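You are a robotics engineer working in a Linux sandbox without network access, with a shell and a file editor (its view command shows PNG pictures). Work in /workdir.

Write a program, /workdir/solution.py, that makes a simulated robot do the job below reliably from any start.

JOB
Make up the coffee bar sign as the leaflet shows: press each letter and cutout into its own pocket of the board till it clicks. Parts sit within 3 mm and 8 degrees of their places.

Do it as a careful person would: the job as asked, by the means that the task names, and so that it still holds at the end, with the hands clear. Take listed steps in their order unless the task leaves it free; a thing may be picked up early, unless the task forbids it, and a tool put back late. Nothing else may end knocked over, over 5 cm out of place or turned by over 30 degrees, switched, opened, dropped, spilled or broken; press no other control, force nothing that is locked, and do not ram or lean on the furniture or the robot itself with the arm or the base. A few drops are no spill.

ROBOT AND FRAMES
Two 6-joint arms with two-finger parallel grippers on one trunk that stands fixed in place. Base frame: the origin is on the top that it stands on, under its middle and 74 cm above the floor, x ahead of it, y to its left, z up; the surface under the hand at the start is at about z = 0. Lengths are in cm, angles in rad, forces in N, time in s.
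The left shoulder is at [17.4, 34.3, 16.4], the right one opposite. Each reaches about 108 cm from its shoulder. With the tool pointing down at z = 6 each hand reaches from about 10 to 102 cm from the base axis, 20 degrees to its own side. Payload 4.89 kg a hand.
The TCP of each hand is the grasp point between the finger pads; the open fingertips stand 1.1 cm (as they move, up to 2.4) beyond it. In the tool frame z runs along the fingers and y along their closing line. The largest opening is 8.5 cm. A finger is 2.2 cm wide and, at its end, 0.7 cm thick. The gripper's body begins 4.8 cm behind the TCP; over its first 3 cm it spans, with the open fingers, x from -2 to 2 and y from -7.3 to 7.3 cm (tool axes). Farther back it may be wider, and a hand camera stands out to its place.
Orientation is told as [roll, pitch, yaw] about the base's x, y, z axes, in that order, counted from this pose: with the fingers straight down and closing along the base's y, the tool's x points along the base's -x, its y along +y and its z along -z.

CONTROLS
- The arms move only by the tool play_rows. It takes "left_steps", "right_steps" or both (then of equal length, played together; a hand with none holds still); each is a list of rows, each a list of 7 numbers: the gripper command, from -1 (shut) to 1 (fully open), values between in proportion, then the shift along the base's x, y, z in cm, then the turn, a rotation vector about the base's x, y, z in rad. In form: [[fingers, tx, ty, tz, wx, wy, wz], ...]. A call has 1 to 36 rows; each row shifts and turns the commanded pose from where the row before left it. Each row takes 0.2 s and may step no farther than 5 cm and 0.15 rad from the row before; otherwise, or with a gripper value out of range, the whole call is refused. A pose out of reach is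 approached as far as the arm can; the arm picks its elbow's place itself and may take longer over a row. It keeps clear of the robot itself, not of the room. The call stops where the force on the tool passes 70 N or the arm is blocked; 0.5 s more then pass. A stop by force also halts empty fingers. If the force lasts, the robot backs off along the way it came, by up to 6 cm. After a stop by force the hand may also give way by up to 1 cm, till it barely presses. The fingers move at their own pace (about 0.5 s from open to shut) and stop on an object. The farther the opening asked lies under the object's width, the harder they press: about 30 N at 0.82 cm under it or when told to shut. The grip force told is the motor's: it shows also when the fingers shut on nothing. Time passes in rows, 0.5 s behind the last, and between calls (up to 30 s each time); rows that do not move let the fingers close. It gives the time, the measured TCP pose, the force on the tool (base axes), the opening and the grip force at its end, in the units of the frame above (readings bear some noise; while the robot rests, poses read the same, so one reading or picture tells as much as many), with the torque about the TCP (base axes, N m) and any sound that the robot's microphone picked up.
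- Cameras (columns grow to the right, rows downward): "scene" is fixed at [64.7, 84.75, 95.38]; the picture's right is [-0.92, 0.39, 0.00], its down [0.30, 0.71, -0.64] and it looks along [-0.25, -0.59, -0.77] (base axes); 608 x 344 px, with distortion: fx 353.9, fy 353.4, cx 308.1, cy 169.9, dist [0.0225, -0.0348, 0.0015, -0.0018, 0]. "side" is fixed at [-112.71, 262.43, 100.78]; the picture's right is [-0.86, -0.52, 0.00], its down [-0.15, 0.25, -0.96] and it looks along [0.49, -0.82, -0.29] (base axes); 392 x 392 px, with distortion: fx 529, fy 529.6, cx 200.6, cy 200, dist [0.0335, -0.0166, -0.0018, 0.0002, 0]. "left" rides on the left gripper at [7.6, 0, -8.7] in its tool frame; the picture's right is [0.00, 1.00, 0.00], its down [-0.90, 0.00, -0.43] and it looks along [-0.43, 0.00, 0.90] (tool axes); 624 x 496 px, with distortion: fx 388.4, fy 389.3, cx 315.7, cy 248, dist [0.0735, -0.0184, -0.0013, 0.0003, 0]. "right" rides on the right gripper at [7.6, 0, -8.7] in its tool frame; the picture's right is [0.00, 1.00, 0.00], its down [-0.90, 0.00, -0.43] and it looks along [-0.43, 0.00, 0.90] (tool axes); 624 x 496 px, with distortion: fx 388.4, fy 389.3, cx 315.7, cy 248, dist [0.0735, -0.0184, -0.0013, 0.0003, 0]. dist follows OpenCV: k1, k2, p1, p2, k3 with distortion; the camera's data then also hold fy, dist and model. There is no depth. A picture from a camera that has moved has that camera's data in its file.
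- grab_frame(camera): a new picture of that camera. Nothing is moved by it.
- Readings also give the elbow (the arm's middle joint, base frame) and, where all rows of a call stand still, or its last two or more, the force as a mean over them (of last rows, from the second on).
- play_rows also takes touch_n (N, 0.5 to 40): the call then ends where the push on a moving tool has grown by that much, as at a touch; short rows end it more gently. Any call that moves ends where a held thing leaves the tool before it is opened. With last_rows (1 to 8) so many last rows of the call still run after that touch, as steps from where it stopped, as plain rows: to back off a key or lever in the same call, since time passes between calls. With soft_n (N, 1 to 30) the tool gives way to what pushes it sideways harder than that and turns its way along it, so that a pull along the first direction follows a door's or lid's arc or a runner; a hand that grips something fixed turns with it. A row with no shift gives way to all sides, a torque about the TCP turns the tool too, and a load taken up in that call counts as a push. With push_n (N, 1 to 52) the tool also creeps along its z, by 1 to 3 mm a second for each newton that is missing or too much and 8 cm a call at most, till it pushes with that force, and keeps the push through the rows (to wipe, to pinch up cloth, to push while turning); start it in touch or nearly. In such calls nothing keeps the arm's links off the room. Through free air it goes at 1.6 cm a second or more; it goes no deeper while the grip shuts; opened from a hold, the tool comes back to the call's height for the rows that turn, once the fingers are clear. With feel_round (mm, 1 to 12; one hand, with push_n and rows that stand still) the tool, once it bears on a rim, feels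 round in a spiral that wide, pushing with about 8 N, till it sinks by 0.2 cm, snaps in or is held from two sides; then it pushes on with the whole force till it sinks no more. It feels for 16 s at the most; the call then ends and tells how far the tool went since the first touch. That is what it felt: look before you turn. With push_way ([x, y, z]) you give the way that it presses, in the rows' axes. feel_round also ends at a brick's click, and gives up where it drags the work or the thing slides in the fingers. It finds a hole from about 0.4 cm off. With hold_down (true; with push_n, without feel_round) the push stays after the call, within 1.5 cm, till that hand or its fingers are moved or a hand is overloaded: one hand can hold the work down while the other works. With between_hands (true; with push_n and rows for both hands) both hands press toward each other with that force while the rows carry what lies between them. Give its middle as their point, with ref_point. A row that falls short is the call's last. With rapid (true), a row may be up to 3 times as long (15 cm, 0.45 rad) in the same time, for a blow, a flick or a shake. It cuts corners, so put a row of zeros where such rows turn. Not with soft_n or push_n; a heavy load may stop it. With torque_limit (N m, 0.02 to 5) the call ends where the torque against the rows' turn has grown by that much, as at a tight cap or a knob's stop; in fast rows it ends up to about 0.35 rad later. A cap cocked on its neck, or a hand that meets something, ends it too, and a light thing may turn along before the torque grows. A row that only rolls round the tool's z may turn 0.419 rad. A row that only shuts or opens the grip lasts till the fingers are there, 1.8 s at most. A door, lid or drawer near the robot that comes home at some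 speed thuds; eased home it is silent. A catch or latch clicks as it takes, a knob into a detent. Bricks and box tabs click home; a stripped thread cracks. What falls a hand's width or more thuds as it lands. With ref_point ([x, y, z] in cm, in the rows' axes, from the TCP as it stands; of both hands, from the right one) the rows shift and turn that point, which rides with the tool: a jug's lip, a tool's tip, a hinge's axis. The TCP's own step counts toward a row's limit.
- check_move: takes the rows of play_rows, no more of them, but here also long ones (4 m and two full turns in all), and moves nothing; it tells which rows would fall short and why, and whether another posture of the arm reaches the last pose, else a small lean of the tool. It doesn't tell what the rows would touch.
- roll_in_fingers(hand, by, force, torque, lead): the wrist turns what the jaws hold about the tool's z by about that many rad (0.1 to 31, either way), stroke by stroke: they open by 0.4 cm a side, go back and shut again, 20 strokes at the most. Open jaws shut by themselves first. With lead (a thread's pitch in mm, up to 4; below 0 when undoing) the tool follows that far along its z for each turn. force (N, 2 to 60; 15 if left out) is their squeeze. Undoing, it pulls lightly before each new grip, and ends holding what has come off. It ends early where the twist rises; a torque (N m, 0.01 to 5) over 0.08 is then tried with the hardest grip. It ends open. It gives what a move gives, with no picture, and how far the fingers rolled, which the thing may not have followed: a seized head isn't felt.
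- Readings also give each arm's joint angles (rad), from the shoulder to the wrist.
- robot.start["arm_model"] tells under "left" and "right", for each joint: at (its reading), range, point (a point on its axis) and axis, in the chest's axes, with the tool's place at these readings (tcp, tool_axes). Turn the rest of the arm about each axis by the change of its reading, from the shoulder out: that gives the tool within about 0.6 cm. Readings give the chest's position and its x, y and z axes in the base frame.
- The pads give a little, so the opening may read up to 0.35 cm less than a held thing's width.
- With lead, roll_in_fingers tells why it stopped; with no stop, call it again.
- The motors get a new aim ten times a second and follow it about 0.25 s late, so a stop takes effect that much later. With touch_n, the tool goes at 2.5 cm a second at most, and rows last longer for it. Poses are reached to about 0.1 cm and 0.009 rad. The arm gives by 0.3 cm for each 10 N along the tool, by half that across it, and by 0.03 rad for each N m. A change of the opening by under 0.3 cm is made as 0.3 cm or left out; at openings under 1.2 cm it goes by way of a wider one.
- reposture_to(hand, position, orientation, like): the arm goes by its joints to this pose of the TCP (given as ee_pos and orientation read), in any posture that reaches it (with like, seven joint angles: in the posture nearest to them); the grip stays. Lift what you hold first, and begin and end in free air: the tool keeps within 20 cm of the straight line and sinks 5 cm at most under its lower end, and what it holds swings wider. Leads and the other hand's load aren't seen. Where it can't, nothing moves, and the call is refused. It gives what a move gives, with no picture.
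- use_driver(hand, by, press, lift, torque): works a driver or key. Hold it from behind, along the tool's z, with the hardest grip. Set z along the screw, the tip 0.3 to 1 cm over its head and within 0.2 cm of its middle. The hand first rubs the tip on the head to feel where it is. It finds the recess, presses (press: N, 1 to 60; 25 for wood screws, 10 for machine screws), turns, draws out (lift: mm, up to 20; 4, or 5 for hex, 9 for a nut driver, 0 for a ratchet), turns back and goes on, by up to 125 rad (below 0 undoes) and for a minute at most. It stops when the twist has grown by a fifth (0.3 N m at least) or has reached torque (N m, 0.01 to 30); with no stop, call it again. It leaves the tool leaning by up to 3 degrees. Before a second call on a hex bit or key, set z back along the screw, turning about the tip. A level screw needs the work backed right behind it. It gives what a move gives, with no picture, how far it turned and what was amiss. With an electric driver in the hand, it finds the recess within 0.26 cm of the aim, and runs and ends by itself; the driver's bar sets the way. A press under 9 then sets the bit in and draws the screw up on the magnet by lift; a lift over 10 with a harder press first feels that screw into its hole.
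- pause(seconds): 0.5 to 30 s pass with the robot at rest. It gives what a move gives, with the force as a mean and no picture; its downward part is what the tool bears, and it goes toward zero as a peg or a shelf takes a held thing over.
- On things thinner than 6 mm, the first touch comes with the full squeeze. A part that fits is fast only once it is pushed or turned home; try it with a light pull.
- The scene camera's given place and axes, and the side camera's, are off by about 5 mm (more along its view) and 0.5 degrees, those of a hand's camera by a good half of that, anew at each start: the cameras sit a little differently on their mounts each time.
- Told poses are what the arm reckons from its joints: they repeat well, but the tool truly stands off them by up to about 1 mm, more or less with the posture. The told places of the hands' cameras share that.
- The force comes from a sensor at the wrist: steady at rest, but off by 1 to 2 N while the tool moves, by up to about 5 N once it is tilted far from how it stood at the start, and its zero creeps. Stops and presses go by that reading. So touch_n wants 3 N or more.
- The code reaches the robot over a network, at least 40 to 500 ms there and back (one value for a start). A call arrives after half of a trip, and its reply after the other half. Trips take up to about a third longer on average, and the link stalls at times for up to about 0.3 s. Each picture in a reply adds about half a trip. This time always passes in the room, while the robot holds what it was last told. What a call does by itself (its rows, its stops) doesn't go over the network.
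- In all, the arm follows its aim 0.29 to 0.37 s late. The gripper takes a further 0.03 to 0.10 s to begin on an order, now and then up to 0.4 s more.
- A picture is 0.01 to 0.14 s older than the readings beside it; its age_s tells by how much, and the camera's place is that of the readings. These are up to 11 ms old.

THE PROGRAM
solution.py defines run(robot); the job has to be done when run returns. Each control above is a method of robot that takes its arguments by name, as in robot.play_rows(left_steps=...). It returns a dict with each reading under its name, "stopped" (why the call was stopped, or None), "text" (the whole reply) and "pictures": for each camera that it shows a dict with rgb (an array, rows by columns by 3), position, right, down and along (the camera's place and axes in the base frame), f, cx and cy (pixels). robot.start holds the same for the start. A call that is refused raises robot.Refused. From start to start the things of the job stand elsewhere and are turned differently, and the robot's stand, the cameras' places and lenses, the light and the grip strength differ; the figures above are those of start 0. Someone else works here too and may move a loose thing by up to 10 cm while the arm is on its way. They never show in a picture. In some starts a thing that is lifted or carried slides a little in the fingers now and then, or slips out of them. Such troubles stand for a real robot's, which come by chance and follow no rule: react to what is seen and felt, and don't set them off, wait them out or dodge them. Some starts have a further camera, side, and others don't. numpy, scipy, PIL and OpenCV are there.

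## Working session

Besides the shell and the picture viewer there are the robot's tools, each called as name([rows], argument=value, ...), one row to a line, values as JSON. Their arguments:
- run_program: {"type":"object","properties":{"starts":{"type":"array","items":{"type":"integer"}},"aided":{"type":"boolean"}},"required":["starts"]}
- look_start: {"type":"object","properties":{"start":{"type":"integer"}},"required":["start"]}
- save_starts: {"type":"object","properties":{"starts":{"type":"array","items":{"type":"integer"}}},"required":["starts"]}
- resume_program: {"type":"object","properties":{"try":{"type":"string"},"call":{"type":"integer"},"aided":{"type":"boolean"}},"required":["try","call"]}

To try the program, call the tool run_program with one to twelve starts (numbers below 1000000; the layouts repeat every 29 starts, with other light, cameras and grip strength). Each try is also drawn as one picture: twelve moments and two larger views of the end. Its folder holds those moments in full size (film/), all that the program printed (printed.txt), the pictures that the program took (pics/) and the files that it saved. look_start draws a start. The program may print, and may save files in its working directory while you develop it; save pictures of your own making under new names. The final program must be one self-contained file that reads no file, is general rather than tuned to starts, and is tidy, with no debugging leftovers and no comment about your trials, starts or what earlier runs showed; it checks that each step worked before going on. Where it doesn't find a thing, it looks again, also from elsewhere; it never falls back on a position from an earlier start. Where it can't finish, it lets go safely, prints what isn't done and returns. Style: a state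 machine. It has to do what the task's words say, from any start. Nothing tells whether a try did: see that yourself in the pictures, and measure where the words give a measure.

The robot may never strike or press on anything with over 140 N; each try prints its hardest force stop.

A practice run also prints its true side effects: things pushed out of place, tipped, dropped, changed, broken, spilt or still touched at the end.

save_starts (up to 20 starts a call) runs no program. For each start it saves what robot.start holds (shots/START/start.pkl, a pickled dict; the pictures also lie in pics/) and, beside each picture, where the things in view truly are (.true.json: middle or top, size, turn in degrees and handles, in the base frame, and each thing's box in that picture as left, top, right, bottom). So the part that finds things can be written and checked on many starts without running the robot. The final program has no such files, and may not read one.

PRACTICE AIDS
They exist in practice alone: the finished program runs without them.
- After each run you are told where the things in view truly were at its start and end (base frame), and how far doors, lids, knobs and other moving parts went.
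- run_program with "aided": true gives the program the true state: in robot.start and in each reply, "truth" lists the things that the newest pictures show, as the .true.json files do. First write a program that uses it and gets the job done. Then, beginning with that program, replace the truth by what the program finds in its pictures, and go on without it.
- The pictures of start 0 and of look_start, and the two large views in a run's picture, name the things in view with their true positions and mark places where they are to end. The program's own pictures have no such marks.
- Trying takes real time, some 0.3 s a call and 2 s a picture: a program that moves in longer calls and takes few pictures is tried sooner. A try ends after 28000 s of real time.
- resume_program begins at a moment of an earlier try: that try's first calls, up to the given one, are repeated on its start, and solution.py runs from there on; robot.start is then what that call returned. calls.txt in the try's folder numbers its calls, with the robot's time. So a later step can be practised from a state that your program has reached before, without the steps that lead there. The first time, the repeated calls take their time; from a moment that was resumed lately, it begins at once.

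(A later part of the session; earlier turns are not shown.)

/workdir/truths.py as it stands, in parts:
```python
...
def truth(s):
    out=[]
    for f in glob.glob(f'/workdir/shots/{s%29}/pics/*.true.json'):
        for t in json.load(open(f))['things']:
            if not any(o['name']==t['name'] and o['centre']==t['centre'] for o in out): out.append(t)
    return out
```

```bash
cd /workdir && cat src/p9*.py src/dev_log.py
```

```text
# ---------------------------------------------------------------- the job

MAX_SETBACKS = 7                # for one pocket, before it is left empty
MAX_LOOKS = 10                  # at a part, before a grasp
PRESS = 22.0                    # N


class Job:
    """The state machine. Each state is a method that returns the next one."""

    def __init__(self, robot):
        self.refused = robot.Refused
        self.room = Room([Arm(name, robot.start["arm_model"][name]) for name in ("left", "right")],
                         [picture["position"] for name, picture in robot.start["pictures"].items()
                          if name not in ("left", "right")])
        self.hands = Hands(robot, self.room)
        self.homes = self.hands.postures()
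        self.scout = Scout(self.room)
        self.planner = Planner(self.room)
        self.arm = self.room.arms[0]
        self.calibrated = set()
        self.setbacks = np.zeros(len(POCKETS), int)
        self.reasons = {}       # pocket: what last went wrong with it
        self.pocket = 0
        self.move = None
        self.held = None        # the held part's pose in the tool frame
        self.target = None      # the tool's pose that seats it
        self.in_sight = []      # the parts in the picture taken from where the hand now stands
        self.last_place = None  # of a part that is being looked for
        self.looks = 0
        self.inspections = 0

    def run(self):
        state = self.survey
        while state is not None:
            try:
                state = state()
            except Slipped:
                state = self.lost_hold
            except (Trouble, self.refused) as trouble:
                state = self.after_trouble(state, trouble)
        self.report()

    @property
    def kind(self):
        return POCKETS[self.pocket][0]

    def candidates(self):
        return [part for part in self.room.loose if part.kind is self.kind]

    def setback(self, reason):
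        self.setbacks[self.pocket] += 1
        self.reasons[self.pocket] = reason

    def after_trouble(self, state, trouble):
        self.setback(str(trouble))
        if state == self.finish or self.setbacks.max() > 2 * MAX_SETBACKS:
            return None
        if self.held is not None:
            return self.let_go if state in (self.put_aside, self.set_down) else self.put_aside
        if self.room.leaflet is None:
            return self.survey if self.setbacks.max() < 3 else self.finish
        return self.choose

    # ---- looking

    def note(self, view):
        room = self.room
        self.scout.note(view)
        found = note_parts(view, room)
        room.right_wall = min([room.right_wall] + [part.pose[1, 3] - 26 for part in found if part.quality > 0.6])
        return found

    def look_round(self):
        """A picture from above of whatever the scout wants most."""
        for self.arm, posture in self.scout.best_views(self.hands.postures()):
            return self.hands.go_look(self.arm, posture)
        raise Trouble("there is no free place to look from")

    def looks_at(self, point, distance, count, arms=None):
        """Pictures of a point from different sides."""
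        for arm in arms or (self.arm, self.room.other(self.arm)):
            for posture in itertools.islice(self.scout.views_of(arm, point, distance, self.hands.posture(arm)), count):
                self.arm, count = arm, count - 1
                yield self.hands.go_look(arm, posture)

    def survey(self):
        """Finds the board and the leaflet from high above, and then the parts."""
        room, hands = self.room, self.hands
        balls = room.arms[1].balls(hands.posture(room.arms[1]))
        room.right_wall = min(room.right_wall, (balls[:, 1] - balls[:, 3]).min() - 1)
        for arm in room.arms:
            hands.rise(arm, Scout.HIGH + 2 - hands.pose(arm)[2, 3])
        self.scout.want(np.array([32, 0]), 40)
        views = []
        while room.board is None:
            if len(views) == 10:
                raise Trouble("the board was not found")
            views.append(self.look_round())
            room.board = find_board(views[-1], room)
        middle = room.board[1, 3]
        room.right_wall = min(room.right_wall, middle - 70)
        for aside in (0, 15, -15):
            views += self.looks_at(np.array([60, middle + aside, 10]), 46, 1)
            leaflet, score = find_leaflet(views[-4:])
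            if score > 0.38:
                break
        else:
            raise Trouble("the leaflet was not found")
        room.leaflet = leaflet
        self.scout.want(room.board[:3, 3], 45)
        for view in views:
            view.hide(LEAFLET, leaflet)
            self.note(view)
        for _ in range(9):
            sure = [part.kind for part in room.loose if part.quality > 0.55]
            if all(sure.count(kind) >= room.missing(kind) for kind in KINDS.values()):
                break
            self.note(self.look_round())
        return self.choose

    def calibrate(self):
        """Finds out how the hand's camera sits, from the board as seen from several sides."""
        room, arm, sightings = self.room, self.move.arm, []
        for view in self.looks_at(room.board[:3, 3], 27, 5, [arm]):
            pose, share, count = max((fit_board(view, room, shifted(room.board, (x, y, 0)), ROUGH_BOARD)
                                      for x in (-0.7, 0, 0.7) for y in (-0.7, 0, 0.7)), key=lambda fit: fit[1])
            if share > 0.6 and count > 100:
                sightings.append((view.told, inverse(view.camera) @ pose))
            if len(sightings) == 3:
                break
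        if len(sightings) < 2:
            return self.find_board_again
        self.hands.mounts[arm], room.board = fit_mount(sightings, room.board)
        self.calibrated.add(arm)
        return self.approach

    def find_board_again(self):
        self.setback("the board was not where it had been")
        for view in self.looks_at(self.room.board[:3, 3], 42, 4):
            board = find_board(view, self.room)
            if board is not None:
                self.room.board = board
                return self.choose
        raise Trouble("the board was not found")

    def search(self):
        """Looks for a part round the place where it last was, then all over the table."""
        def views():
            if self.last_place is not None:
                yield from self.looks_at(self.last_place, 30, 3)
            for _ in range(14):
                yield self.look_round()

        self.scout.want(self.room.board[:3, 3] if self.last_place is None else self.last_place, 40)
        for number, view in enumerate(views()):
            if number == 6:
                self.room.fallen.add(self.kind)
            self.note(view)
            if self.candidates():
                return self.approach
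        self.setbacks[self.pocket] += MAX_SETBACKS // 2
        raise Trouble("the part was not found")

    # ---- fetching a part

    def choose(self):
        """The next pocket in the leaflet's order."""
        waiting = [i for i in range(len(POCKETS)) if i not in self.room.filled and self.setbacks[i] < MAX_SETBACKS]
        if not waiting:
            return self.inspect
        self.pocket, self.in_sight, self.looks = waiting[0], [], 0
        return self.approach

    def approach(self):
        """Goes above a part and looks, till the picture shows the part below the hand."""
        hands = self.hands
        if not self.candidates():
            return self.search
        move = self.move = self.planner.plan(self.pocket, self.candidates(), hands.postures())
        if move is None:
            self.last_place = self.candidates()[0].pose[:3, 3] if self.candidates() else None
            self.room.loose = [part for part in self.room.loose if part.kind is not self.kind]
            raise Trouble("no hand can bring the part to its pocket")
        if move.arm not in self.calibrated:
            return self.calibrate
        above = shifted(move.pick, LOOK_HEIGHT * UP)
        distance, angle = gap(hands.pose(move.arm), above)
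        if move.part in self.in_sight and move.part.quality > 0.5 and distance < 1.2 and angle < 0.25:
            return self.take
        self.arm, self.last_place = move.arm, move.part.pose[:3, 3]
        hands.park(self.room.other(self.arm))
        hands.clear(self.arm)
        hands.asked[self.arm] = move.opening
        if not (hands.can_reach(self.arm, move.pick, LOOK_HEIGHT)
                and hands.can_reach(self.arm, move.goal @ move.grasp.tool, 4.5)):
            return self.approach
        self.looks += 1
        if self.looks > MAX_LOOKS:
            raise Trouble("the part could not be made out")
        hands.travel(self.arm, self.arm.posture(above))
        self.in_sight = self.note(hands.look(self.arm))
        return self.approach

    def take(self):
        """Sinks round the part, makes sure that it is between the fingers and grips it."""
        hands, arm, move = self.hands, self.arm, self.move
        self.in_sight, hands.asked[arm] = [], move.opening
        steps = hands.steps_through(arm, (shifted(move.pick, 4 * UP), 0.5), (move.pick, 0.5))
        if hands.play(arm, steps, touch_n=6):
            hands.rise(arm, 3)
            raise Trouble("the fingers met something on the way down")
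        hands.confirm(arm, move.pick)
        pose, share, _ = fit_edges(view := hands.look(arm), part_edges(view, self.kind), move.part.pose, LYING, NEAR)
        distance, angle = gap(pose, move.part.pose)
        if share < 0.55 or distance > 0.45 or angle > 0.15:
            return self.approach
        self.held = inverse(hands.pose(arm)) @ pose
        self.room.loose.remove(move.part)
        hands.grip(arm, 0)
        if not -0.5 < hands.opening(arm) - move.grasp.width < 0.35:
            return self.lost_hold
        return self.carry

    def load(self):
        return moved(self.held, self.kind.corners)

    def carry(self):
        """Brings the part, low above the table, over the place where it is to go."""
        goal = self.move.goal
        rise = self.room.travel_height() + 0.3 - Part(self.kind, goal).heights()[0]
        self.hands.travel(self.arm, self.arm.posture(shifted(goal @ self.move.grasp.tool, rise * UP)), self.load())
        return self.set_down if self.move.pocket is None else self.align

    def look_at_held(self):
        """A picture in which the held part is measured and then left out."""
        view, tool = self.hands.look(self.arm), self.hands.pose(self.arm)
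        pose = fit_held(view, self.room, self.kind, tool, self.held)
        if pose is None:
            raise Trouble("the part could not be made out in the fingers")
        self.held = inverse(tool) @ pose
        view.hide(self.kind, pose)
        return view

    def set_down(self):
        """Leaves the part on the table, so that it can be taken in a better way."""
        hands, arm, move = self.hands, self.arm, self.move
        self.note(self.look_at_held())
        tool = move.goal @ inverse(self.held)
        if gap(tool, move.goal @ move.grasp.tool)[1] > 0.3:
            tool = move.goal @ move.grasp.tool
        tool = shifted(tool, -moved(tool, self.load())[:, 2].min() * UP)
        hands.play(arm, hands.steps_through(arm, (shifted(tool, 0.4 * UP), 0.5), (shifted(tool, -0.3 * UP), 0.1)),
                   touch_n=4)
        hands.unload(arm)
        self.room.loose.append(Part(self.kind, hands.pose(arm) @ self.held))
        self.held = None
        hands.grip(arm, move.grasp.width + NARROW)
        hands.clear(arm)
        return self.approach

    # ---- seating it

    def align(self):
        """Measures the part and the board in one picture and works out where the tool has to go."""
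        room, arm = self.room, self.arm
        view = self.look_at_held()
        board, share, count = fit_board(view, room, room.board, KNOWN_BOARD, NEAR)
        if share < 0.55 or count < 30:
            self.calibrated.discard(arm)
            raise Trouble("the pocket could not be made out")
        room.board = flat_pose(*board[:2, 3], BOARD.half, yaw_of(board))
        seats = [seat_pose(board, self.pocket) @ turn @ inverse(self.held) for turn in self.kind.symmetries]
        self.target = min(seats, key=lambda tool: gap(tool, self.hands.pose(arm))[1])
        width = self.move.grasp.width
        if self.planner.spare(arm, self.target[None], width, width + NARROW, BOARD_SIZE[2] - 0.15, None, 3)[0] < -0.15:
            raise Trouble("the part has slid too far in the fingers")
        return self.insert

    def depth(self):
        """How far the held part reaches into its pocket."""
        return self.target[2, 3] + POCKET_DEPTH - self.hands.pose(self.arm)[2, 3]

    def insert(self):
        """Lowers the part into its pocket and presses till it clicks."""
        hands, arm = self.hands, self.arm
        hands.clicked = False
        level = shifted(self.target, (hands.pose(arm) - self.target)[2, 3] * UP)
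        ready = shifted(self.target, (POCKET_DEPTH + 0.9) * UP)
        if not hands.play(arm, hands.steps_through(arm, (level, 0.5), (ready, 0.5)), touch_n=6):
            # half of the miss is the joints' play, which is gone with the next move
            trim = 0.5 * (ready - hands.pose(arm))[:2, 3]
            hands.play(arm, [(*trim, -0.3, 0, 0, 0), (0, 0, -0.3, 0, 0, 0)] + [(0, 0, -0.12, 0, 0, 0)] * 10, touch_n=4)
            still = [np.zeros(6)] * 6
            if not hands.clicked and self.depth() > 0.12:
                hands.play(arm, still, push_n=PRESS, push_way=[0, 0, -1])
            if not hands.clicked and self.depth() < 0.3:
                hands.play(arm, still, push_n=PRESS, push_way=[0, 0, -1], feel_round=4)
        hands.unload(arm)
        if hands.clicked or self.depth() > 0.3:
            return self.release
        self.setback("the part did not go into its pocket")
        hands.clear(arm, self.load())
        return self.align if self.setbacks[self.pocket] % 3 else self.put_aside

    def release(self):
        self.held = None
        self.hands.grip(self.arm, self.move.grasp.width + NARROW)
        self.hands.clear(self.arm)
        self.room.filled.add(self.pocket)
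        self.last_place = None
        return self.choose if self.hands.clicked else self.press_home

    def press_home(self):
        """Presses with the fingertips on a part that lies in its pocket but has not clicked."""
        room, hands = self.room, self.hands
        seat = seat_pose(room.board, self.pocket)
        pressings = self.planner.pressings(self.pocket, hands.postures())
        if not pressings:
            raise Trouble("no hand can press the part home")
        self.arm, tool, opening = pressings[0]
        hands.park(room.other(self.arm))
        hands.clear(self.arm)
        hands.asked[self.arm] = opening
        hands.travel(self.arm, self.arm.posture(shifted(tool, 2 * UP)))
        hands.clicked = False
        hands.straight(self.arm, shifted(tool, -0.4 * UP), 0.2, touch_n=4)
        hands.play(self.arm, [np.zeros(6)] * 6, push_n=PRESS + 10, push_way=[0, 0, -1])
        hands.unload(self.arm)
        proud = hands.pose(self.arm)[2, 3] - tool[2, 3]
        hands.rise(self.arm, 2)
        if not hands.clicked and abs(proud) > 0.2:
            room.filled.discard(self.pocket)
            room.fallen.add(self.kind)
            self.last_place = seat[:3, 3]
            raise Trouble("the part did not click")
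        return self.choose

    # ---- mishaps

    def lost_hold(self):
        """The fingers hold nothing, or hold the part askew: they open, and the part is looked for."""
        self.setback("the part slipped from the fingers")
        self.room.fallen.add(self.kind)
        self.last_place = np.r_[self.hands.pose(self.arm)[:2, 3], THICK / 2]
        self.held = None
        self.hands.grip(self.arm, self.move.opening)
        self.hands.rise(self.arm, 4)
        for view in self.looks_at(self.last_place, 30, 3):
            if any(part.kind is self.kind and np.linalg.norm(part.pose[:3, 3] - self.last_place) < 15
                   for part in self.note(view)):
                break
        return self.choose

    def put_aside(self):
        self.move = self.planner.aside(self.move, self.hands.pose(self.arm), self.held)
        if self.move is None:
            raise Trouble("there is no free place for the part")
        self.room.fallen.add(self.kind)
        return self.carry

    def let_go(self):
        """Lowers the part till it rests on something, and opens."""
        hands, arm = self.hands, self.arm
        hands.straight(arm, shifted(hands.pose(arm), -moved(hands.pose(arm), self.load())[:, 2].min() * UP), 0.3, touch_n=4)
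        hands.unload(arm)
        return self.lost_hold

    # ---- the end

    def inspect(self):
        """Looks the sign over and takes up again any pocket whose part is not seated."""
        room = self.room
        self.inspections += 1
        if self.inspections > 4:
            return self.finish
        doubtful = set(room.filled)
        for view in self.looks_at(room.board[:3, 3], 32, 4):
            board, share, _ = fit_board(view, room, room.board, KNOWN_BOARD)
            if share > 0.5:
                doubtful -= {i for i in doubtful if is_seated(view, board, i)}
            if not doubtful:
                return self.finish
        self.pocket = min(doubtful)
        return self.press_home

    def finish(self):
        """Takes both hands clear, back to where they began if the way is free."""
        for arm in (self.arm, self.room.other(self.arm)):
            self.hands.clear(arm)
            home = self.room.leaflet is not None and self.hands.way_to(arm, self.homes[arm])
            self.hands.travel(arm, self.homes[arm] if home else arm.parked)
        return None

    def report(self):
        for i, (kind, _, _) in enumerate(POCKETS):
            if i not in self.room.filled:
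                print(f"Not done: the {kind.name} of pocket {i + 1}; {self.reasons.get(i, 'its turn never came')}.")
        print(f"{len(self.room.filled)} of {len(POCKETS)} parts are seated.")


def run(robot):
    Job(robot).run()


def run(robot):
    import pickle, time, traceback
    job = Job(robot); hands = job.hands; room = job.room
    log = open('log.txt', 'w')
    def say(*a): print(*a, file=log, flush=True)
    r2 = lambda v, n=2: np.round(np.asarray(v, float), n).tolist()
    G = globals(); count = [0]; shots = []
    play0 = hands.play
    def play(arm, steps, **o):
        try: return play0(arm, steps, **o)
        finally:
            r = hands.reading; p = hands.pose(arm)
            extra = '' if job.target is None or job.held is None or cur[0] != 'insert' else f' off {r2(step_between(job.target, p), 3)}'
            say(f"   play {arm.name[0]} n={len(steps)} {o or ''} t={r['time_s']} at {r2(p[:3, 3])} F={r2(r[arm.name + '_force'], 1)} op={r[arm.name + '_opening']}{extra} {(r['stopped'] or '')[:75]} {r.get('heard') or ''}")
            if 'feel_round' in o or (r['stopped'] and 'touch_n' not in o): say('      ', {k: v for k, v in r.items() if not k.startswith(('left_', 'right_', 'chest', 'text', 'pictures', 'time', 'truth')) and 'joints allow' not in k})
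            for k in ('truth',):
                if k in r: last_truth[0] = r[k]
    hands.play = play; last_truth = [None]
    look0 = hands.look
    def look(arm, picture=None):
        rep = robot.grab_frame(camera=arm.name); pic = rep['pictures'][arm.name]
        v = look0(arm, pic); count[0] += 1
        shots.append(dict(n=count[0], arm=arm.name, pic={**pic, 'rgb': cv2.imencode('.png', pic['rgb'])[1]}, state=cur[0], pocket=job.pocket, held=job.held, board=room.board, leaflet=room.leaflet,
                          filled=set(room.filled), fallen={k.name for k in room.fallen}, mount=hands.mounts[arm], white=hands.whites[arm], truth=rep.get('truth'),
                          part=None if job.move is None else job.move.part.pose,
                          reading={k: x for k, x in hands.reading.items() if k not in ('pictures', 'truth', 'text')}))
        say(f'   look #{count[0]} {arm.name}')
        return v
    hands.look = look
    def spy(name, show):
        f = G[name]
        def g(*a, **k):
            out = f(*a, **k); say('     ', name, show(out, *a)); return out
        G[name] = g
    spy('note_parts', lambda out, *a: ' '.join(f'{p.kind.name}:{p.quality:.2f}@{r2(p.pose[:2, 3], 1)}' + ('' if p.pose[2, 2] > .99 else f'z{r2(p.pose[2], 1)}') for p in out))
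    spy('find_leaflet', lambda out, *a: f'{r2(out[0][:2, 3], 1)} {yaw_of(out[0]):.2f} {out[1]:.2f}')
    spy('fit_board', lambda out, v, r, p, *a: f'{r2(step_between(p, out[0]), 3)} {out[1]:.2f} {out[2]:.0f}')
    spy('fit_mount', lambda out, *a: f'{r2(step_between(np.eye(4), out[0]), 3)} board {r2(out[1][:2, 3])}')
    spy('fit_held', lambda out, v, r, k, tool, held: None if out is None else r2(step_between(held, inverse(tool) @ out), 3))
    fe = G['fit_edges']
    def fit_edges_spy(view, edges, pose, spread, reaches, *a):
        out = fe(view, edges, pose, spread, reaches, *a)
        if reaches is NEAR and len(spread) == 6 and spread[2] in (0.15, 0.1): say(f'      near fit {r2(step_between(pose, out[0]), 3)} {out[1]:.2f} {out[2]:.0f}')
        return out
    G['fit_edges'] = fit_edges_spy
    cr = hands.can_reach
    def can_reach(arm, tool, rise):
        ok = cr(arm, tool, rise)
        if not ok: say('   BARRED', arm.name, r2(tool[:3, 3]), r2(arm.posture(tool)))
        return ok
    hands.can_reach = can_reach
    sb = job.setback
    def setback(reason):
        say('!!! SETBACK', job.kind.name, reason); print(f"t={hands.reading['time_s']:.0f} #{count[0]} {job.kind.name}: {reason}"); sb(reason)
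    job.setback = setback
    cur = ['']
    for name in 'survey calibrate find_board_again search choose approach take carry set_down align insert release press_home lost_hold put_aside let_go inspect finish'.split():
        def wrap(f, name=name):
            def g():
                cur[0] = name; m = job.move
                say(f'{name} [{job.pocket} {job.kind.name}] cpu={time.process_time():.0f}' + (f' w={m.grasp.width} op={m.opening:.1f} pocket={m.pocket} tilt={np.degrees(np.arccos(-m.pick[2, 2].clip(-1, 1))):.0f}' if name == 'take' else ''))
                return f()
            return g
        setattr(job, name, wrap(getattr(job, name)))
    try: job.run()
    except Exception: print(traceback.format_exc()[-1500:])
    finally:
        pickle.dump(shots, open('shots.pkl', 'wb')); log.close()
        print('robot time', hands.reading['time_s'], 'pictures', count[0], 'cpu', round(time.process_time()))
```

```bash
cd /workdir && cat sv.py hv.py dv.py t_plan.py lg.sh truths.py mont.py; cat t_see.py | head -60; ls runs; ls runs/014_start127; cat src/dev_probe.py
```

```text
from dv import *
import sys
_c={}
def shots(run):
    if run not in _c: _c[run]=pickle.load(open(glob.glob(f'/workdir/runs/{run}*/shots.pkl')[0],'rb'))
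    return _c[run]
def load(run,n):
    e=shots(run)[n-1]; arms,room,hands=setup(); arm=[a for a in arms if a.name==e['arm']][0]
    room.board,room.leaflet,room.filled,room.fallen=e['board'],e['leaflet'],set(e['filled']),{KINDS[k] for k in e['fallen']}
    hands.mounts[arm]=e['mount']; hands.whites[arm]=e['white']; hands.reading=e['reading']
    v=hands.look(arm,{**e['pic'],'rgb':cv2.imdecode(e['pic']['rgb'],1)})
    return e,room,hands,arm,v
def draw(im,v,kind,pose,col=(255,0,255)):
    top=np.sign(moved(inverse(pose),v.eye)[2])
    for ring in kind.rings:
        for z in (top,-top)[:1+(abs(pose[2,2])<.5)]:
            cv2.polylines(im,[np.int32(v.project(moved(pose,lifted(ring,kind.half*z)))*16)],True,col,1,cv2.LINE_AA,4)
def label(im,t): cv2.putText(im,t,(5,18),0,.6,(0,255,255),2); return im
if __name__=='__main__':
    ims=[]
    for a in sys.argv[1:]:
        if ':' in a: run,a=a.split(':')
        e,room,hands,arm,v=load(run,int(a)); im=bgr(v,False)
        if e['held'] is not None: draw(im,v,POCKETS[e['pocket']][0],hands.pose(arm)@e['held'],(0,255,0))
        else:
            for p in find_parts(v,room,colour_labels(v,room)): draw(im,v,p.kind,p.pose); print(a,p.kind.name,round(p.quality,2),p.pose[:3,3].round(1),p.pose[2,:3].round(1))
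        ims.append(label(im,f"{run[-3:]} #{a} {e['state']}"))
    M=mont(ims,3 if len(ims)!=4 else 2); s=min(1,1500/M.shape[1]); cv2.imwrite('v/see.png',cv2.resize(M,None,fx=s,fy=s,interpolation=cv2.INTER_AREA))
# crops of held-part pictures with prior (green) and fit (magenta)
from sv import *
def crop(v,pose,im,half=110,z=2):
    c=v.project(pose[:3,3]); x,y=int(c[0]),int(c[1])
    im=cv2.copyMakeBorder(im,200,200,200,200,cv2.BORDER_CONSTANT)
    return cv2.resize(im[y+200-half:y+200+half,x+200-half:x+200+half],None,fx=z,fy=z,interpolation=cv2.INTER_CUBIC)
if __name__=='__main__':
    ims=[]
    for a in sys.argv[1:]:
        if ':' in a: run,a=a.split(':')
        e,room,hands,arm,v=load(run,int(a)); k=POCKETS[e['pocket']][0]; tool=hands.pose(arm)
        im=bgr(v,False); ims.append(label(crop(v,tool@e['held'],im.copy(),90,2),f'{run[-3:]} {a}'))
        draw(im,v,k,tool@e['held'],(0,255,0)); p=fit_held(v,room,k,tool,e['held'])
        if p is not None: draw(im,v,k,p); print(a,k.name,step_between(e['held'],inverse(tool)@p).round(2))
        ims.append(crop(v,tool@e['held'],im,90,2))
    cv2.imwrite('v/see.png',mont(ims,4))
import pickle,glob,numpy as np,cv2
from lib import *
from mont import mont
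from truths import truth
MODEL=pickle.load(open('/workdir/shots/3/start.pkl','rb'))['arm_model']
class R0: start={}
def setup():
    arms=[Arm(n,MODEL[n]) for n in ('left','right')]; room=Room(arms,[]); return arms,room,Hands(R0,room)
def mkview(hands,entry):
    name,pic,reading=entry[:3]; hands.reading=reading
    return hands.look([a for a in hands.room.arms if a.name==name][0],pic)
def bgr(v,mask=True):
    im=v.rgb[...,::-1].copy()
    if mask: cv2.drawContours(im,cv2.findContours(v.hidden,cv2.RETR_LIST,cv2.CHAIN_APPROX_NONE)[0],-1,(0,255,0),1)
    return im
def true_parts(s):
    out=[]
    for t in truth(s):
        n=t['name'].split()
        if n[1]=='board': board=flat_pose(*t['centre'],np.radians(t['yaw'])); continue
        k=KINDS[n[1].upper() if n[2:]==['letter'] else n[0]]
        P=flat_pose(*t['centre'][:2],0,np.radians(t['yaw']))@(k.rests[2] if t['tilt']>45 else k.rests[0])
        if not any(np.linalg.norm(p.pose[:2,3]-P[:2,3])<1 for p in out): out.append(Part(k,P))
    return board,out
from dv import *
import time,sys
def scene(s,rng):
    arms,room,hands=setup(); board,parts=true_parts(s); room.board=board; room.loose=parts
    for k in range(1000):
        L=flat_pose(rng.uniform(51,60),board[1,3]+rng.uniform(-16,16),0,rng.uniform(-.27,.27))
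        pts=np.vstack([p.pose[:3,3] for p in parts]+list(moved(board,BOARD.corners)))
        if (moved(inverse(L),pts)@LEAFLET.planes[:,:3].T+LEAFLET.planes[:,3]).max(1).min()>4-k/300: break
    room.leaflet=L
    room.right_wall=min(board[1,3]-70,min(p.pose[1,3] for p in parts)-26)
    return arms,room
if __name__=='__main__':
  rng=np.random.default_rng(int(sys.argv[1]))
  for s in (map(int,sys.argv[2:]) if sys.argv[2:] else range(29)):
    arms,room=scene(s,rng); pl=Planner(room); now={a:a.parked for a in arms}; out=[]; t0=time.time()
    for i,(kind,_,_) in enumerate(POCKETS):
        txt=kind.name[:2]+':'
        for n in range(5):
            parts=[p for p in room.loose if p.kind is kind]
            if not parts: txt+='-'; break
            t=time.time(); m=pl.plan(i,parts,now); t=time.time()-t
            if m is None: txt+='FAIL' if pl.seatings(i) else 'NOSEAT'; break
            a=m.arm; tilt=lambda P: round(np.degrees(np.arccos(-P[2,2].clip(-1,1))))
            place=m.goal@m.grasp.tool
            txt+=a.name[0].upper()+(f'{tilt(m.pick)}/{tilt(place)}' if tilt(m.pick) or tilt(place) else '')+('n' if m.opening<m.grasp.width+1 else '')+(f'w{m.grasp.width}' if m.grasp.width!=kind.grips[0][2] else '')+(f'({t:.0f}s)' if t>2 else '')
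            up=lambda P,h: a.posture(shifted(P,h*UP))
            if room.route(a,now[a],up(m.pick,7),m.opening) is None: txt+='!way1'
            load=moved(inverse(m.grasp.tool),kind.corners); H=room.travel_height()+.3
            lo=lambda P: H-moved(P,kind.corners)[:,2].min()
            room.loose.remove(m.part)
            if room.route(a,up(m.pick,lo(m.part.pose)),up(place,lo(m.goal)),m.grasp.width,load) is None: txt+='!way2'
            b=room.other(a)
            if room.route(a,up(place,4),a.parked,8.5) is None: txt+='!way3'
            now={a:up(place,4),b:b.parked}
            if m.pocket is not None: break
            room.loose.append(Part(kind,m.goal)); txt+='>'
        room.filled.add(i); out.append(txt)
    print(s,' '.join(o for o in out if o.split(':')[1] not in('L','R','-')),f'{time.time()-t0:.0f}s',flush=True)
#!/bin/bash
# lg.sh run from-look to-look
awk -v a="look #$2 " -v b="look #$3 " 'index($0,a){p=1} index($0,b){p=0} p' /workdir/runs/$1*/log.txt | sed 's/stopped in row/STOP/; s/ (\(left\|right\) hand)//; s/the force on the tool changed.*/touch/; s/cpu=[0-9]*//; s/, /,/g' | cut -c1-${4:-170}
import json,glob,numpy as np
def truth(s):
    out=[]
    for f in glob.glob(f'/workdir/shots/{s%29}/pics/*.true.json'):
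        for t in json.load(open(f))['things']:
            if not any(o['name']==t['name'] and o['centre']==t['centre'] for o in out): out.append(t)
    return out
import cv2, numpy as np, sys
def mont(ims, cols):
    h=max(i.shape[0] for i in ims); w=max(i.shape[1] for i in ims)
    rows=(len(ims)+cols-1)//cols
    M=np.zeros((rows*h,cols*w,3),np.uint8)
    for k,i in enumerate(ims):
        if i.ndim==2: i=cv2.cvtColor(i,cv2.COLOR_GRAY2BGR)
        M[k//cols*h:k//cols*h+i.shape[0],k%cols*w:k%cols*w+i.shape[1]]=i
    return M
from dv import *
import time,sys
def draw(im,v,kind,pose,col=(0,255,0)):
    for ring in kind.rings:
        cv2.polylines(im,[np.int32(v.project(moved(pose,lifted(ring,kind.half*np.sign(moved(inverse(pose),v.eye)[2]))))*16)],True,col,1,cv2.LINE_AA,4)
if __name__=='__main__':
  for f in sorted(glob.glob('runs/*/survey.pkl')):
    s=int(f.split('start')[1].split('/')[0]); log=pickle.load(open(f,'rb'))
    arms,room,hands=setup(); board,parts=true_parts(s)
    views=[mkview(hands,e) for e in log]
    t=time.time(); out=[]
    for v in views:
        b=find_board(v,room)
        out.append(None if b is None else np.round(step_between(board,b)[[0,1,5]],2).tolist())
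        if b is not None and room.board is None: room.board=b
    print(s,'board',out,round(time.time()-t,1))
    t=time.time(); L,q=find_leaflet(views); print('  leaflet',L[:2,3].round(1),np.degrees(yaw_of(L)).round(1),round(q,2),round(time.time()-t,1))
    room.leaflet=L
    views=[mkview(hands,e) for e in log]
    t=time.time(); seen=set()
    for i,v in enumerate(views):
        line=[]
        for p in find_parts(v,room,colour_labels(v,room)):
            tp=min(parts,key=lambda q:np.linalg.norm(q.pose[:2,3]-p.pose[:2,3])); d,a=p.kind.gap(p.pose,tp.pose)
            ok=tp.kind is p.kind and d<1.2 and a<.2
            if ok: seen.add(id(tp))
            line.append(f'{p.kind.name}:{p.quality:.2f}'+('' if ok else f'[{tp.kind.name} {d:.1f} {np.degrees(a):.0f}]'))
        print('  ',i,' '.join(line))
    print('   missing',[p.kind.name for p in parts if id(p) not in seen],round(time.time()-t,1))
003_start3
004_start21
005_start3
006_start3
009_start116
009_start117
009_start119
009_start126
009_start127
009_start133
010_start119
011_start119
012_start119
013_start119
014_start116
014_start126
014_start127
014_start133
015_start127
calls.txt
film
film.png
log.txt
pics
printed.txt
shots.pkl
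solution.py


def run(robot):
    import pickle
    model = pickle.load(open('/workdir/shots/3/start.pkl', 'rb'))['arm_model']
    arms = [Arm(n, model[n]) for n in ('left', 'right')]; room = Room(arms, []); h = Hands(robot, room); a = arms[0]
    def show(t):
        r = h.reading; print(t, np.round(r['left_ee_pos'], 2), np.round(r['left_force'], 1), r['left_opening'], (r['stopped'] or '')[:50], r.get('heard'))
    h.asked[a] = 3.8
    p = h.pose(a); p[:3, 3] = (13.9, 26.2, 7); h.straight(a, p); show('above')
    h.straight(a, shifted(p, -1.9 * UP), 0.2, touch_n=4); show('touch')
    for f in (15, 25, 35, 45):
        h.play(a, [np.zeros(6)] * 6, push_n=f, push_way=[0, 0, -1]); show(f'push {f}')
    h.rise(a, 3); show('up')
    h.grip(a, 6.4)
    p[:3, 3] = (13.9, 25.2, 6.5); h.straight(a, p); h.straight(a, shifted(p, -2.1 * UP), 0.3, touch_n=4); show('down')
    h.grip(a, 0); show('grip')
    for i in range(14):
        h.play(a, [(0, 0, 0.05, 0, 0, 0), np.zeros(6), np.zeros(6)]); show('pull')
    h.play(a, [(0, 0, -0.1, 0, 0, 0)] * 12, touch_n=4); show('touch')
    for f in (8, 12, 16, 20, 25):
        h.play(a, [np.zeros(6)] * 4, push_n=f, push_way=[0, 0, -1]); show(f'push {f}')
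    h.grip(a, 6.4); show('open')
```

```bash
cd /workdir && grep -h -B3 -A3 "lost_hold" runs/01[0-4]*/log.txt | cut -c1-330 | head -60; grep -h "pop" runs/*/log.txt runs/015*/printed.txt | cut -c1-250 | head; grep -oh "\[[^]]*'[^]]*\]$" runs/*/log.txt | sort | uniq -c | sort -rn | head
```

```text
   look #63 left
      near fit [-0.008, -0.039, -0.024, -0.007, -0.001, 0.001] 0.77 69
   play l n=1  t=468.4 at [48.06, 48.63, 2.94] F=[-0.8, 0.2, 3.6] op=1.2  
lost_hold [10 saucer] cpu=34
!!! SETBACK saucer the part slipped from the fingers
   play l n=1  t=469.7 at [48.06, 48.63, 2.81] F=[-0.2, 0.2, 0.1] op=7.44  
   play l n=3  t=471.1 at [48.0, 48.6, 6.83] F=[0.2, 0.8, -0.4] op=7.44  
--
   look #69 left
      near fit [-0.029, -0.061, -0.006, -0.008, -0.001, -0.001] 0.77 68
   play l n=1  t=501.4 at [48.08, 49.08, 3.68] F=[-2.7, -0.7, 18.7] op=3.04  
lost_hold [10 saucer] cpu=40
!!! SETBACK saucer the part slipped from the fingers
   play l n=1  t=503.3 at [48.05, 49.11, 3.6] F=[0.3, 0.9, -0.2] op=7.44  
   play l n=2  t=504.4 at [48.11, 49.1, 6.9] F=[0.4, 0.4, -0.5] op=7.44  
--
   look #72 left
      near fit [0.032, -0.041, -0.002, -0.009, -0.0, -0.001] 0.77 68
   play l n=1  t=515.8 at [48.36, 49.13, 3.66] F=[-2.1, -1.0, 18.4] op=3.08  
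lost_hold [10 saucer] cpu=43
!!! SETBACK saucer the part slipped from the fingers
   play l n=1  t=517.8 at [48.36, 49.14, 3.62] F=[-0.1, 0.4, -0.1] op=7.4  
   play l n=3  t=519.2 at [48.34, 49.05, 6.89] F=[0.0, 0.4, -0.6] op=7.4  
--
   look #75 left
      near fit [-0.006, -0.056, -0.003, -0.009, -0.001, -0.001] 0.77 69
   play l n=1  t=531.8 at [48.65, 49.09, 3.06] F=[-0.5, 0.9, 5.4] op=1.2  
lost_hold [10 saucer] cpu=46
!!! SETBACK saucer the part slipped from the fingers
   play l n=1  t=533.5 at [48.63, 49.08, 3.04] F=[0.0, 0.6, 0.0] op=7.48  
   play l n=3  t=534.8 at [48.65, 49.1, 6.91] F=[-0.5, 0.3, -1.0] op=7.48  
--
   look #82 left
      near fit [0.024, -0.026, -0.024, -0.006, -0.001, 0.003] 0.77 69
   play l n=1  t=570.3 at [48.15, 49.14, 2.94] F=[0.6, 1.1, 1.3] op=1.2  
lost_hold [10 saucer] cpu=53
!!! SETBACK saucer the part slipped from the fingers
   play l n=1  t=571.6 at [48.14, 49.13, 2.86] F=[0.0, 1.0, -0.2] op=7.44  
   play l n=2  t=572.7 at [48.14, 49.14, 6.84] F=[0.1, 0.4, -1.2] op=7.44  
--
   look #85 left
      near fit [0.001, -0.017, -0.037, -0.007, -0.001, 0.004] 0.76 68
   play l n=1  t=584.8 at [50.19, 48.55, 2.9] F=[-0.3, 0.7, -0.2] op=1.16  
lost_hold [10 saucer] cpu=56
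!!! SETBACK saucer the part slipped from the fingers
   play l n=1  t=586.1 at [50.19, 48.55, 2.91] F=[-0.1, 0.4, -0.1] op=7.4  
   play l n=3  t=587.5 at [50.16, 48.54, 6.91] F=[-0.1, 0.3, -0.8] op=7.4  
--
   look #96 left
      near fit [-0.011, -0.016, -0.013, -0.008, -0.001, 0.003] 0.78 69
   play l n=1  t=653.0 at [48.08, 48.71, 3.63] F=[-1.9, -0.5, 17.5] op=3.12  
lost_hold [10 saucer] cpu=65
!!! SETBACK saucer the part slipped from the fingers
   play l n=1  t=655.4 at [48.02, 48.71, 3.98] F=[-0.3, 0.1, -0.1] op=7.4  
   play l n=3  t=656.8 at [48.07, 48.65, 6.96] F=[0.6, 0.3, -0.8] op=7.4  
--
      fit_board [-0.079, 0.079, -0.02, -0.0, 0.0, 0.001] 0.92 186
insert [15 bean] cpu=70
   play l n=5 {'touch_n': 6} t=788.6 at [27.57, 22.71, 7.75] F=[-0.3, 1.0, -0.4] op=0.0 off [0.033, -0.034, 2.925, -0.002, -0.002, -0.012] stopped in row 1 (left hand): the held thing left the tool; the commanded p 
lost_hold [15 bean] cpu=70
   play l n=1  t=539.9 at [16.71, 16.84, 4.23] F=[1.0, -0.9, 1.6] op=3.63 off [-0.006, 0.014, -0.322, -0.002, -0.008, -0.006]  pop
```

```bash
cd /workdir && python - <<'E'
from truths import truth
import numpy as np
for s in range(29):
    T=truth(s)
    b=[t for t in T if 'board' in t['name']][0]
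    sa=[t for t in T if 'saucer' in t['name']]
    print(s, b['centre'], b['yaw'], [(t['centre'],t['yaw'],t['tilt']) for t in sa][:1])
E
./lg.sh 014_start127 112 135 200 | head -120
```

```text
0 [34.6, 18.8, 0.9] -83.0 [([60.3, 36.5, 0.6], 143.0, 90)]
1 [36.0, 20.0, 0.9] -90.0 [([41.7, 53.7, 0.6], 54.0, 90)]
2 [38.6, 8.0, 0.9] -83.0 [([59.1, 48.3, 0.6], -72.0, 90)]
3 [36.0, 0.0, 0.9] -90.0 [([6.9, 16.4, 0.6], 35.0, 90)]
4 [35.0, 0.1, 0.9] -89.0 [([24.7, 22.3, 0.6], 89.0, 90)]
5 [38.9, 1.7, 0.9] -91.0 [([11.7, 0.9, 0.6], 130.0, 90)]
6 [36.7, -12.0, 0.9] -87.0 [([27.8, 12.6, 0.6], 67.0, 90)]
7 [36.0, 4.1, 0.9] -88.0 [([28.9, 50.5, 0.6], 124.0, 90)]
8 [37.1, -3.6, 0.9] 177.0 [([37.3, 13.8, 0.6], -92.0, 90)]
9 [34.7, 22.5, 0.9] -90.0 [([28.1, 55.2, 0.6], -145.0, 90)]
10 [31.0, -17.8, 0.9] -2.0 [([50.6, 10.9, 0.6], 150.0, 90)]
11 [22.0, 16.8, 0.9] 180.0 [([39.8, 34.2, 0.6], -124.0, 90)]
12 [26.6, 9.6, 0.9] 99.0 [([47.0, 13.8, 0.6], 152.0, 90)]
13 [37.0, 12.2, 0.9] -91.0 [([23.7, 48.5, 0.6], 95.0, 90)]
14 [39.1, 7.7, 0.9] -83.0 [([43.9, 29.2, 0.6], 67.0, 90)]
15 [31.0, 20.5, 0.9] -165.0 [([40.5, 50.2, 0.6], -141.0, 90)]
16 [36.5, 9.0, 0.9] -89.0 [([40.5, 30.2, 0.6], -175.0, 90)]
17 [18.5, -0.6, 0.9] 92.0 [([19.3, 23.0, 0.6], -21.0, 90)]
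18 [28.8, 5.4, 0.9] 174.0 [([56.2, 27.5, 0.6], 156.0, 90)]
19 [30.7, -4.4, 0.9] -90.0 [([29.2, 16.5, 0.6], 99.0, 90)]
20 [33.2, 6.6, 0.9] 90.0 [([38.5, 28.5, 0.6], 100.0, 90)]
21 [29.2, 1.7, 0.9] 175.0 [([50.1, 29.4, 0.6], -60.0, 90)]
22 [30.9, 10.8, 0.9] 4.0 [([41.5, 33.8, 0.6], -113.0, 90)]
23 [35.6, -21.4, 0.9] -93.0 [([47.4, 15.7, 0.6], -29.0, 90)]
24 [36.0, 5.0, 0.9] -90.0 [([52.1, 41.3, 0.6], 78.0, 90)]
25 [38.9, -0.7, 0.9] -94.0 [([41.4, 24.8, 0.6], 55.0, 90)]
26 [36.0, -10.0, 0.9] -90.0 [([36.0, 16.2, 0.6], 82.0, 90)]
27 [34.5, -3.9, 0.9] -89.0 [([50.0, 13.7, 0.6], 72.0, 90)]
28 [29.2, 3.7, 0.9] -83.0 [([35.2, 34.2, 0.6], -172.0, 90)]
   look #112 left
      note_parts 
approach [13 steam] 
!!! SETBACK steam the part could not be made out
choose [13 steam] 
approach [13 steam] 
   play l n=2  t=779.5 at [15.46,16.17,12.16] F=[0.2,-0.8,-1.2] op=5.39  
   look #113 left
      note_parts 
approach [13 steam] 
   play l n=2  t=783.1 at [15.45,16.17,12.16] F=[0.4,-0.7,-1.2] op=5.39  
   look #114 left
      note_parts 
approach [13 steam] 
   play l n=2  t=786.7 at [15.5,16.06,12.05] F=[0.2,-1.0,-0.5] op=5.39  
   look #115 left
      note_parts 
approach [13 steam] 
   play l n=2  t=789.9 at [15.42,16.09,12.16] F=[0.4,-0.9,-1.0] op=5.39  
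   look #116 left
      note_parts 
approach [13 steam] 
   play l n=2  t=793.5 at [15.43,16.1,12.15] F=[0.4,-1.2,-0.8] op=5.39  
   look #117 left
      note_parts 
approach [13 steam] 
   play l n=2  t=797.1 at [15.53,16.06,12.05] F=[-0.1,-0.7,-1.1] op=5.39  
   look #118 left
      note_parts 
approach [13 steam] 
   play l n=2  t=800.3 at [15.47,16.18,12.15] F=[0.4,-0.9,-1.0] op=5.39  
   look #119 left
      note_parts 
approach [13 steam] 
   play l n=2  t=803.9 at [15.42,16.05,12.14] F=[0.8,-1.0,-1.0] op=5.39  
   look #120 left
      note_parts 
approach [13 steam] 
   play l n=2  t=807.5 at [15.49,16.19,12.13] F=[0.3,-1.1,-0.9] op=5.39  
   look #121 left
      note_parts 
approach [13 steam] 
   play l n=2  t=811.2 at [15.49,16.01,12.12] F=[0.2,-1.2,-0.8] op=5.39  
   look #122 left
      note_parts 
approach [13 steam] 
!!! SETBACK steam the part could not be made out
choose [13 steam] 
approach [14 bean] 
   play l n=15  t=818.0 at [12.35,-10.88,10.27] F=[0.4,0.2,0.2] op=4.31  
   look #123 left
      note_parts bean:0.83@[12.3,-10.9]
approach [14 bean] 
take [14 bean]  w=2.5 op=4.3 pocket=14 tilt=0
   play l n=15 {'touch_n': 6} t=822.5 at [12.3,-10.93,3.3] F=[0.2,-0.3,0.7] op=4.31  
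   look #124 left
      near fit [-0.034,-0.059,-0.071,-0.002,0.001,-0.001] 0.79 41
   play l n=1  t=824.6 at [12.3,-10.94,3.31] F=[0.3,0.0,0.9] op=2.45  
carry [14 bean] 
   play l n=3  t=826.0 at [12.3,-10.92,8.75] F=[0.4,0.0,-0.5] op=2.45  
   play l n=20  t=830.8 at [32.17,23.93,8.46] F=[0.4,-0.5,-0.1] op=2.45  
align [14 bean] 
   look #125 left
      near fit [0.082,0.001,0.02,0.001,-0.009,0.028] 0.64 27
      fit_held [0.26,-0.089,-0.379,0.003,-0.522,0.009]
      fit_board [-0.404,0.015,0.005,-0.0,-0.0,-0.003] 0.92 181
!!! SETBACK bean the part has slid too far in the fingers
put_aside [14 bean] 
carry [14 bean] 
   play l n=1  t=832.2 at [32.15,23.93,9.07] F=[0.7,-0.4,-0.2] op=2.45  
   play l n=5  t=834.2 at [37.1,38.49,7.88] F=[0.3,-1.0,-0.6] op=2.45  
set_down [14 bean] 
   look #126 left
      near fit [0.031,0.018,-0.02,-0.002,-0.001,-0.005] 0.80 16
      fit_held [-0.041,-0.001,-0.001,-0.0,0.0,0.006]
      note_parts 
   play l n=17 {'touch_n': 4} t=838.0 at [36.96,38.36,3.62] F=[0.5,-0.1,-0.2] op=2.45 STOP 11: touch
   play l n=1  t=839.1 at [36.96,38.36,3.63] F=[0.3,-0.4,-0.1] op=3.32  
   play l n=3  t=840.5 at [36.96,38.36,7.72] F=[0.6,-0.2,-0.8] op=3.32  
approach [14 bean] 
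   play l n=5  t=842.8 at [35.98,37.68,11.27] F=[0.3,0.0,0.1] op=4.31  
   look #127 left
      note_parts bean:0.85@[35.8,37.5]
approach [14 bean] 
take [14 bean]  w=2.5 op=4.3 pocket=14 tilt=0
   play l n=18 {'touch_n': 6} t=847.8 at [35.82,37.55,3.4] F=[-0.2,-0.3,0.5] op=4.31  
   look #128 left
      near fit [0.058,0.009,-0.068,-0.004,-0.001,-0.003] 0.78 41
   play l n=1  t=849.9 at [35.81,37.55,3.4] F=[0.1,-0.2,0.6] op=2.45  
carry [14 bean] 
   play l n=3  t=851.3 at [35.78,37.51,8.79] F=[0.1,0.0,-0.4] op=2.45  
   play l n=5  t=853.1 at [31.85,23.93,8.47] F=[0.1,0.3,0.6] op=2.45  
align [14 bean] 
   look #129 left
      near fit [0.073,-0.007,0.012,0.001,-0.005,0.02] 0.68 30
      fit_held [-0.061,-0.042,-0.012,0.001,-0.005,-0.02]
      fit_board [0.025,0.012,0.019,-0.0,-0.0,-0.0] 0.91 181
insert [14 bean] 
   play l n=6 {'touch_n': 6} t=855.7 at [31.84,23.97,6.23] F=[0.1,-0.4,0.6] op=2.45 off [0.029,-0.012,1.407,0.002,-0.004,0.002]  
   play l n=12 {'touch_n': 4} t=858.6 at [31.86,24.0,4.83] F=[0.3,0.1,1.5] op=2.45 off [0.049,0.018,0.007,0.002,-0.004,0.002] STOP 11: touch
   play l n=6 {'push_n': 22.0,'push_way': [0,0,-1]} t=860.6 at [31.88,24.02,4.43] F=[0.4,2.1,17.9] op=2.45 off [0.069,0.038,-0.393,0.004,-0.006,0.002]  snap
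   play l n=1  t=861.6 at [31.83,23.98,4.43] F=[1.8,1.1,-2.6] op=2.45 off [0.019,-0.002,-0.393,0.003,-0.005,0.002]  
release [14 bean] 
   play l n=1  t=862.8 at [31.86,23.97,4.56] F=[0.3,0.2,-0.1] op=3.32  
   play l n=2  t=864.0 at [31.8,23.97,7.57] F=[0.2,-0.1,0.1] op=3.32  
choose [14 bean] 
approach [15 bean] 
   play l n=15  t=868.4 at [47.16,68.45,10.32] F=[0.4,-0.5,0.4] op=4.31  
   look #130 left
      note_parts bean:0.80@[47.3,68.4]
approach [15 bean] 
take [15 bean]  w=2.5 op=4.3 pocket=15 tilt=0
   play l n=16 {'touch_n': 6} t=873.0 at [47.31,68.35,3.36] F=[0.3,-0.1,0.8] op=4.31  
   look #131 left
      near fit [-0.066,0.036,-0.067,-0.006,-0.003,-0.017] 0.79 35
   play l n=1  t=875.1 at [47.31,68.35,3.38] F=[0.1,-0.2,0.9] op=2.45  
carry [15 bean] 
   play l n=3  t=876.5 at [47.3,68.33,8.73] F=[0.4,-0.2,0.1] op=2.45  
   play l n=15  t=880.3 at [25.85,23.97,8.48] F=[1.0,-0.4,-0.2] op=2.45  
align [15 bean] 
```

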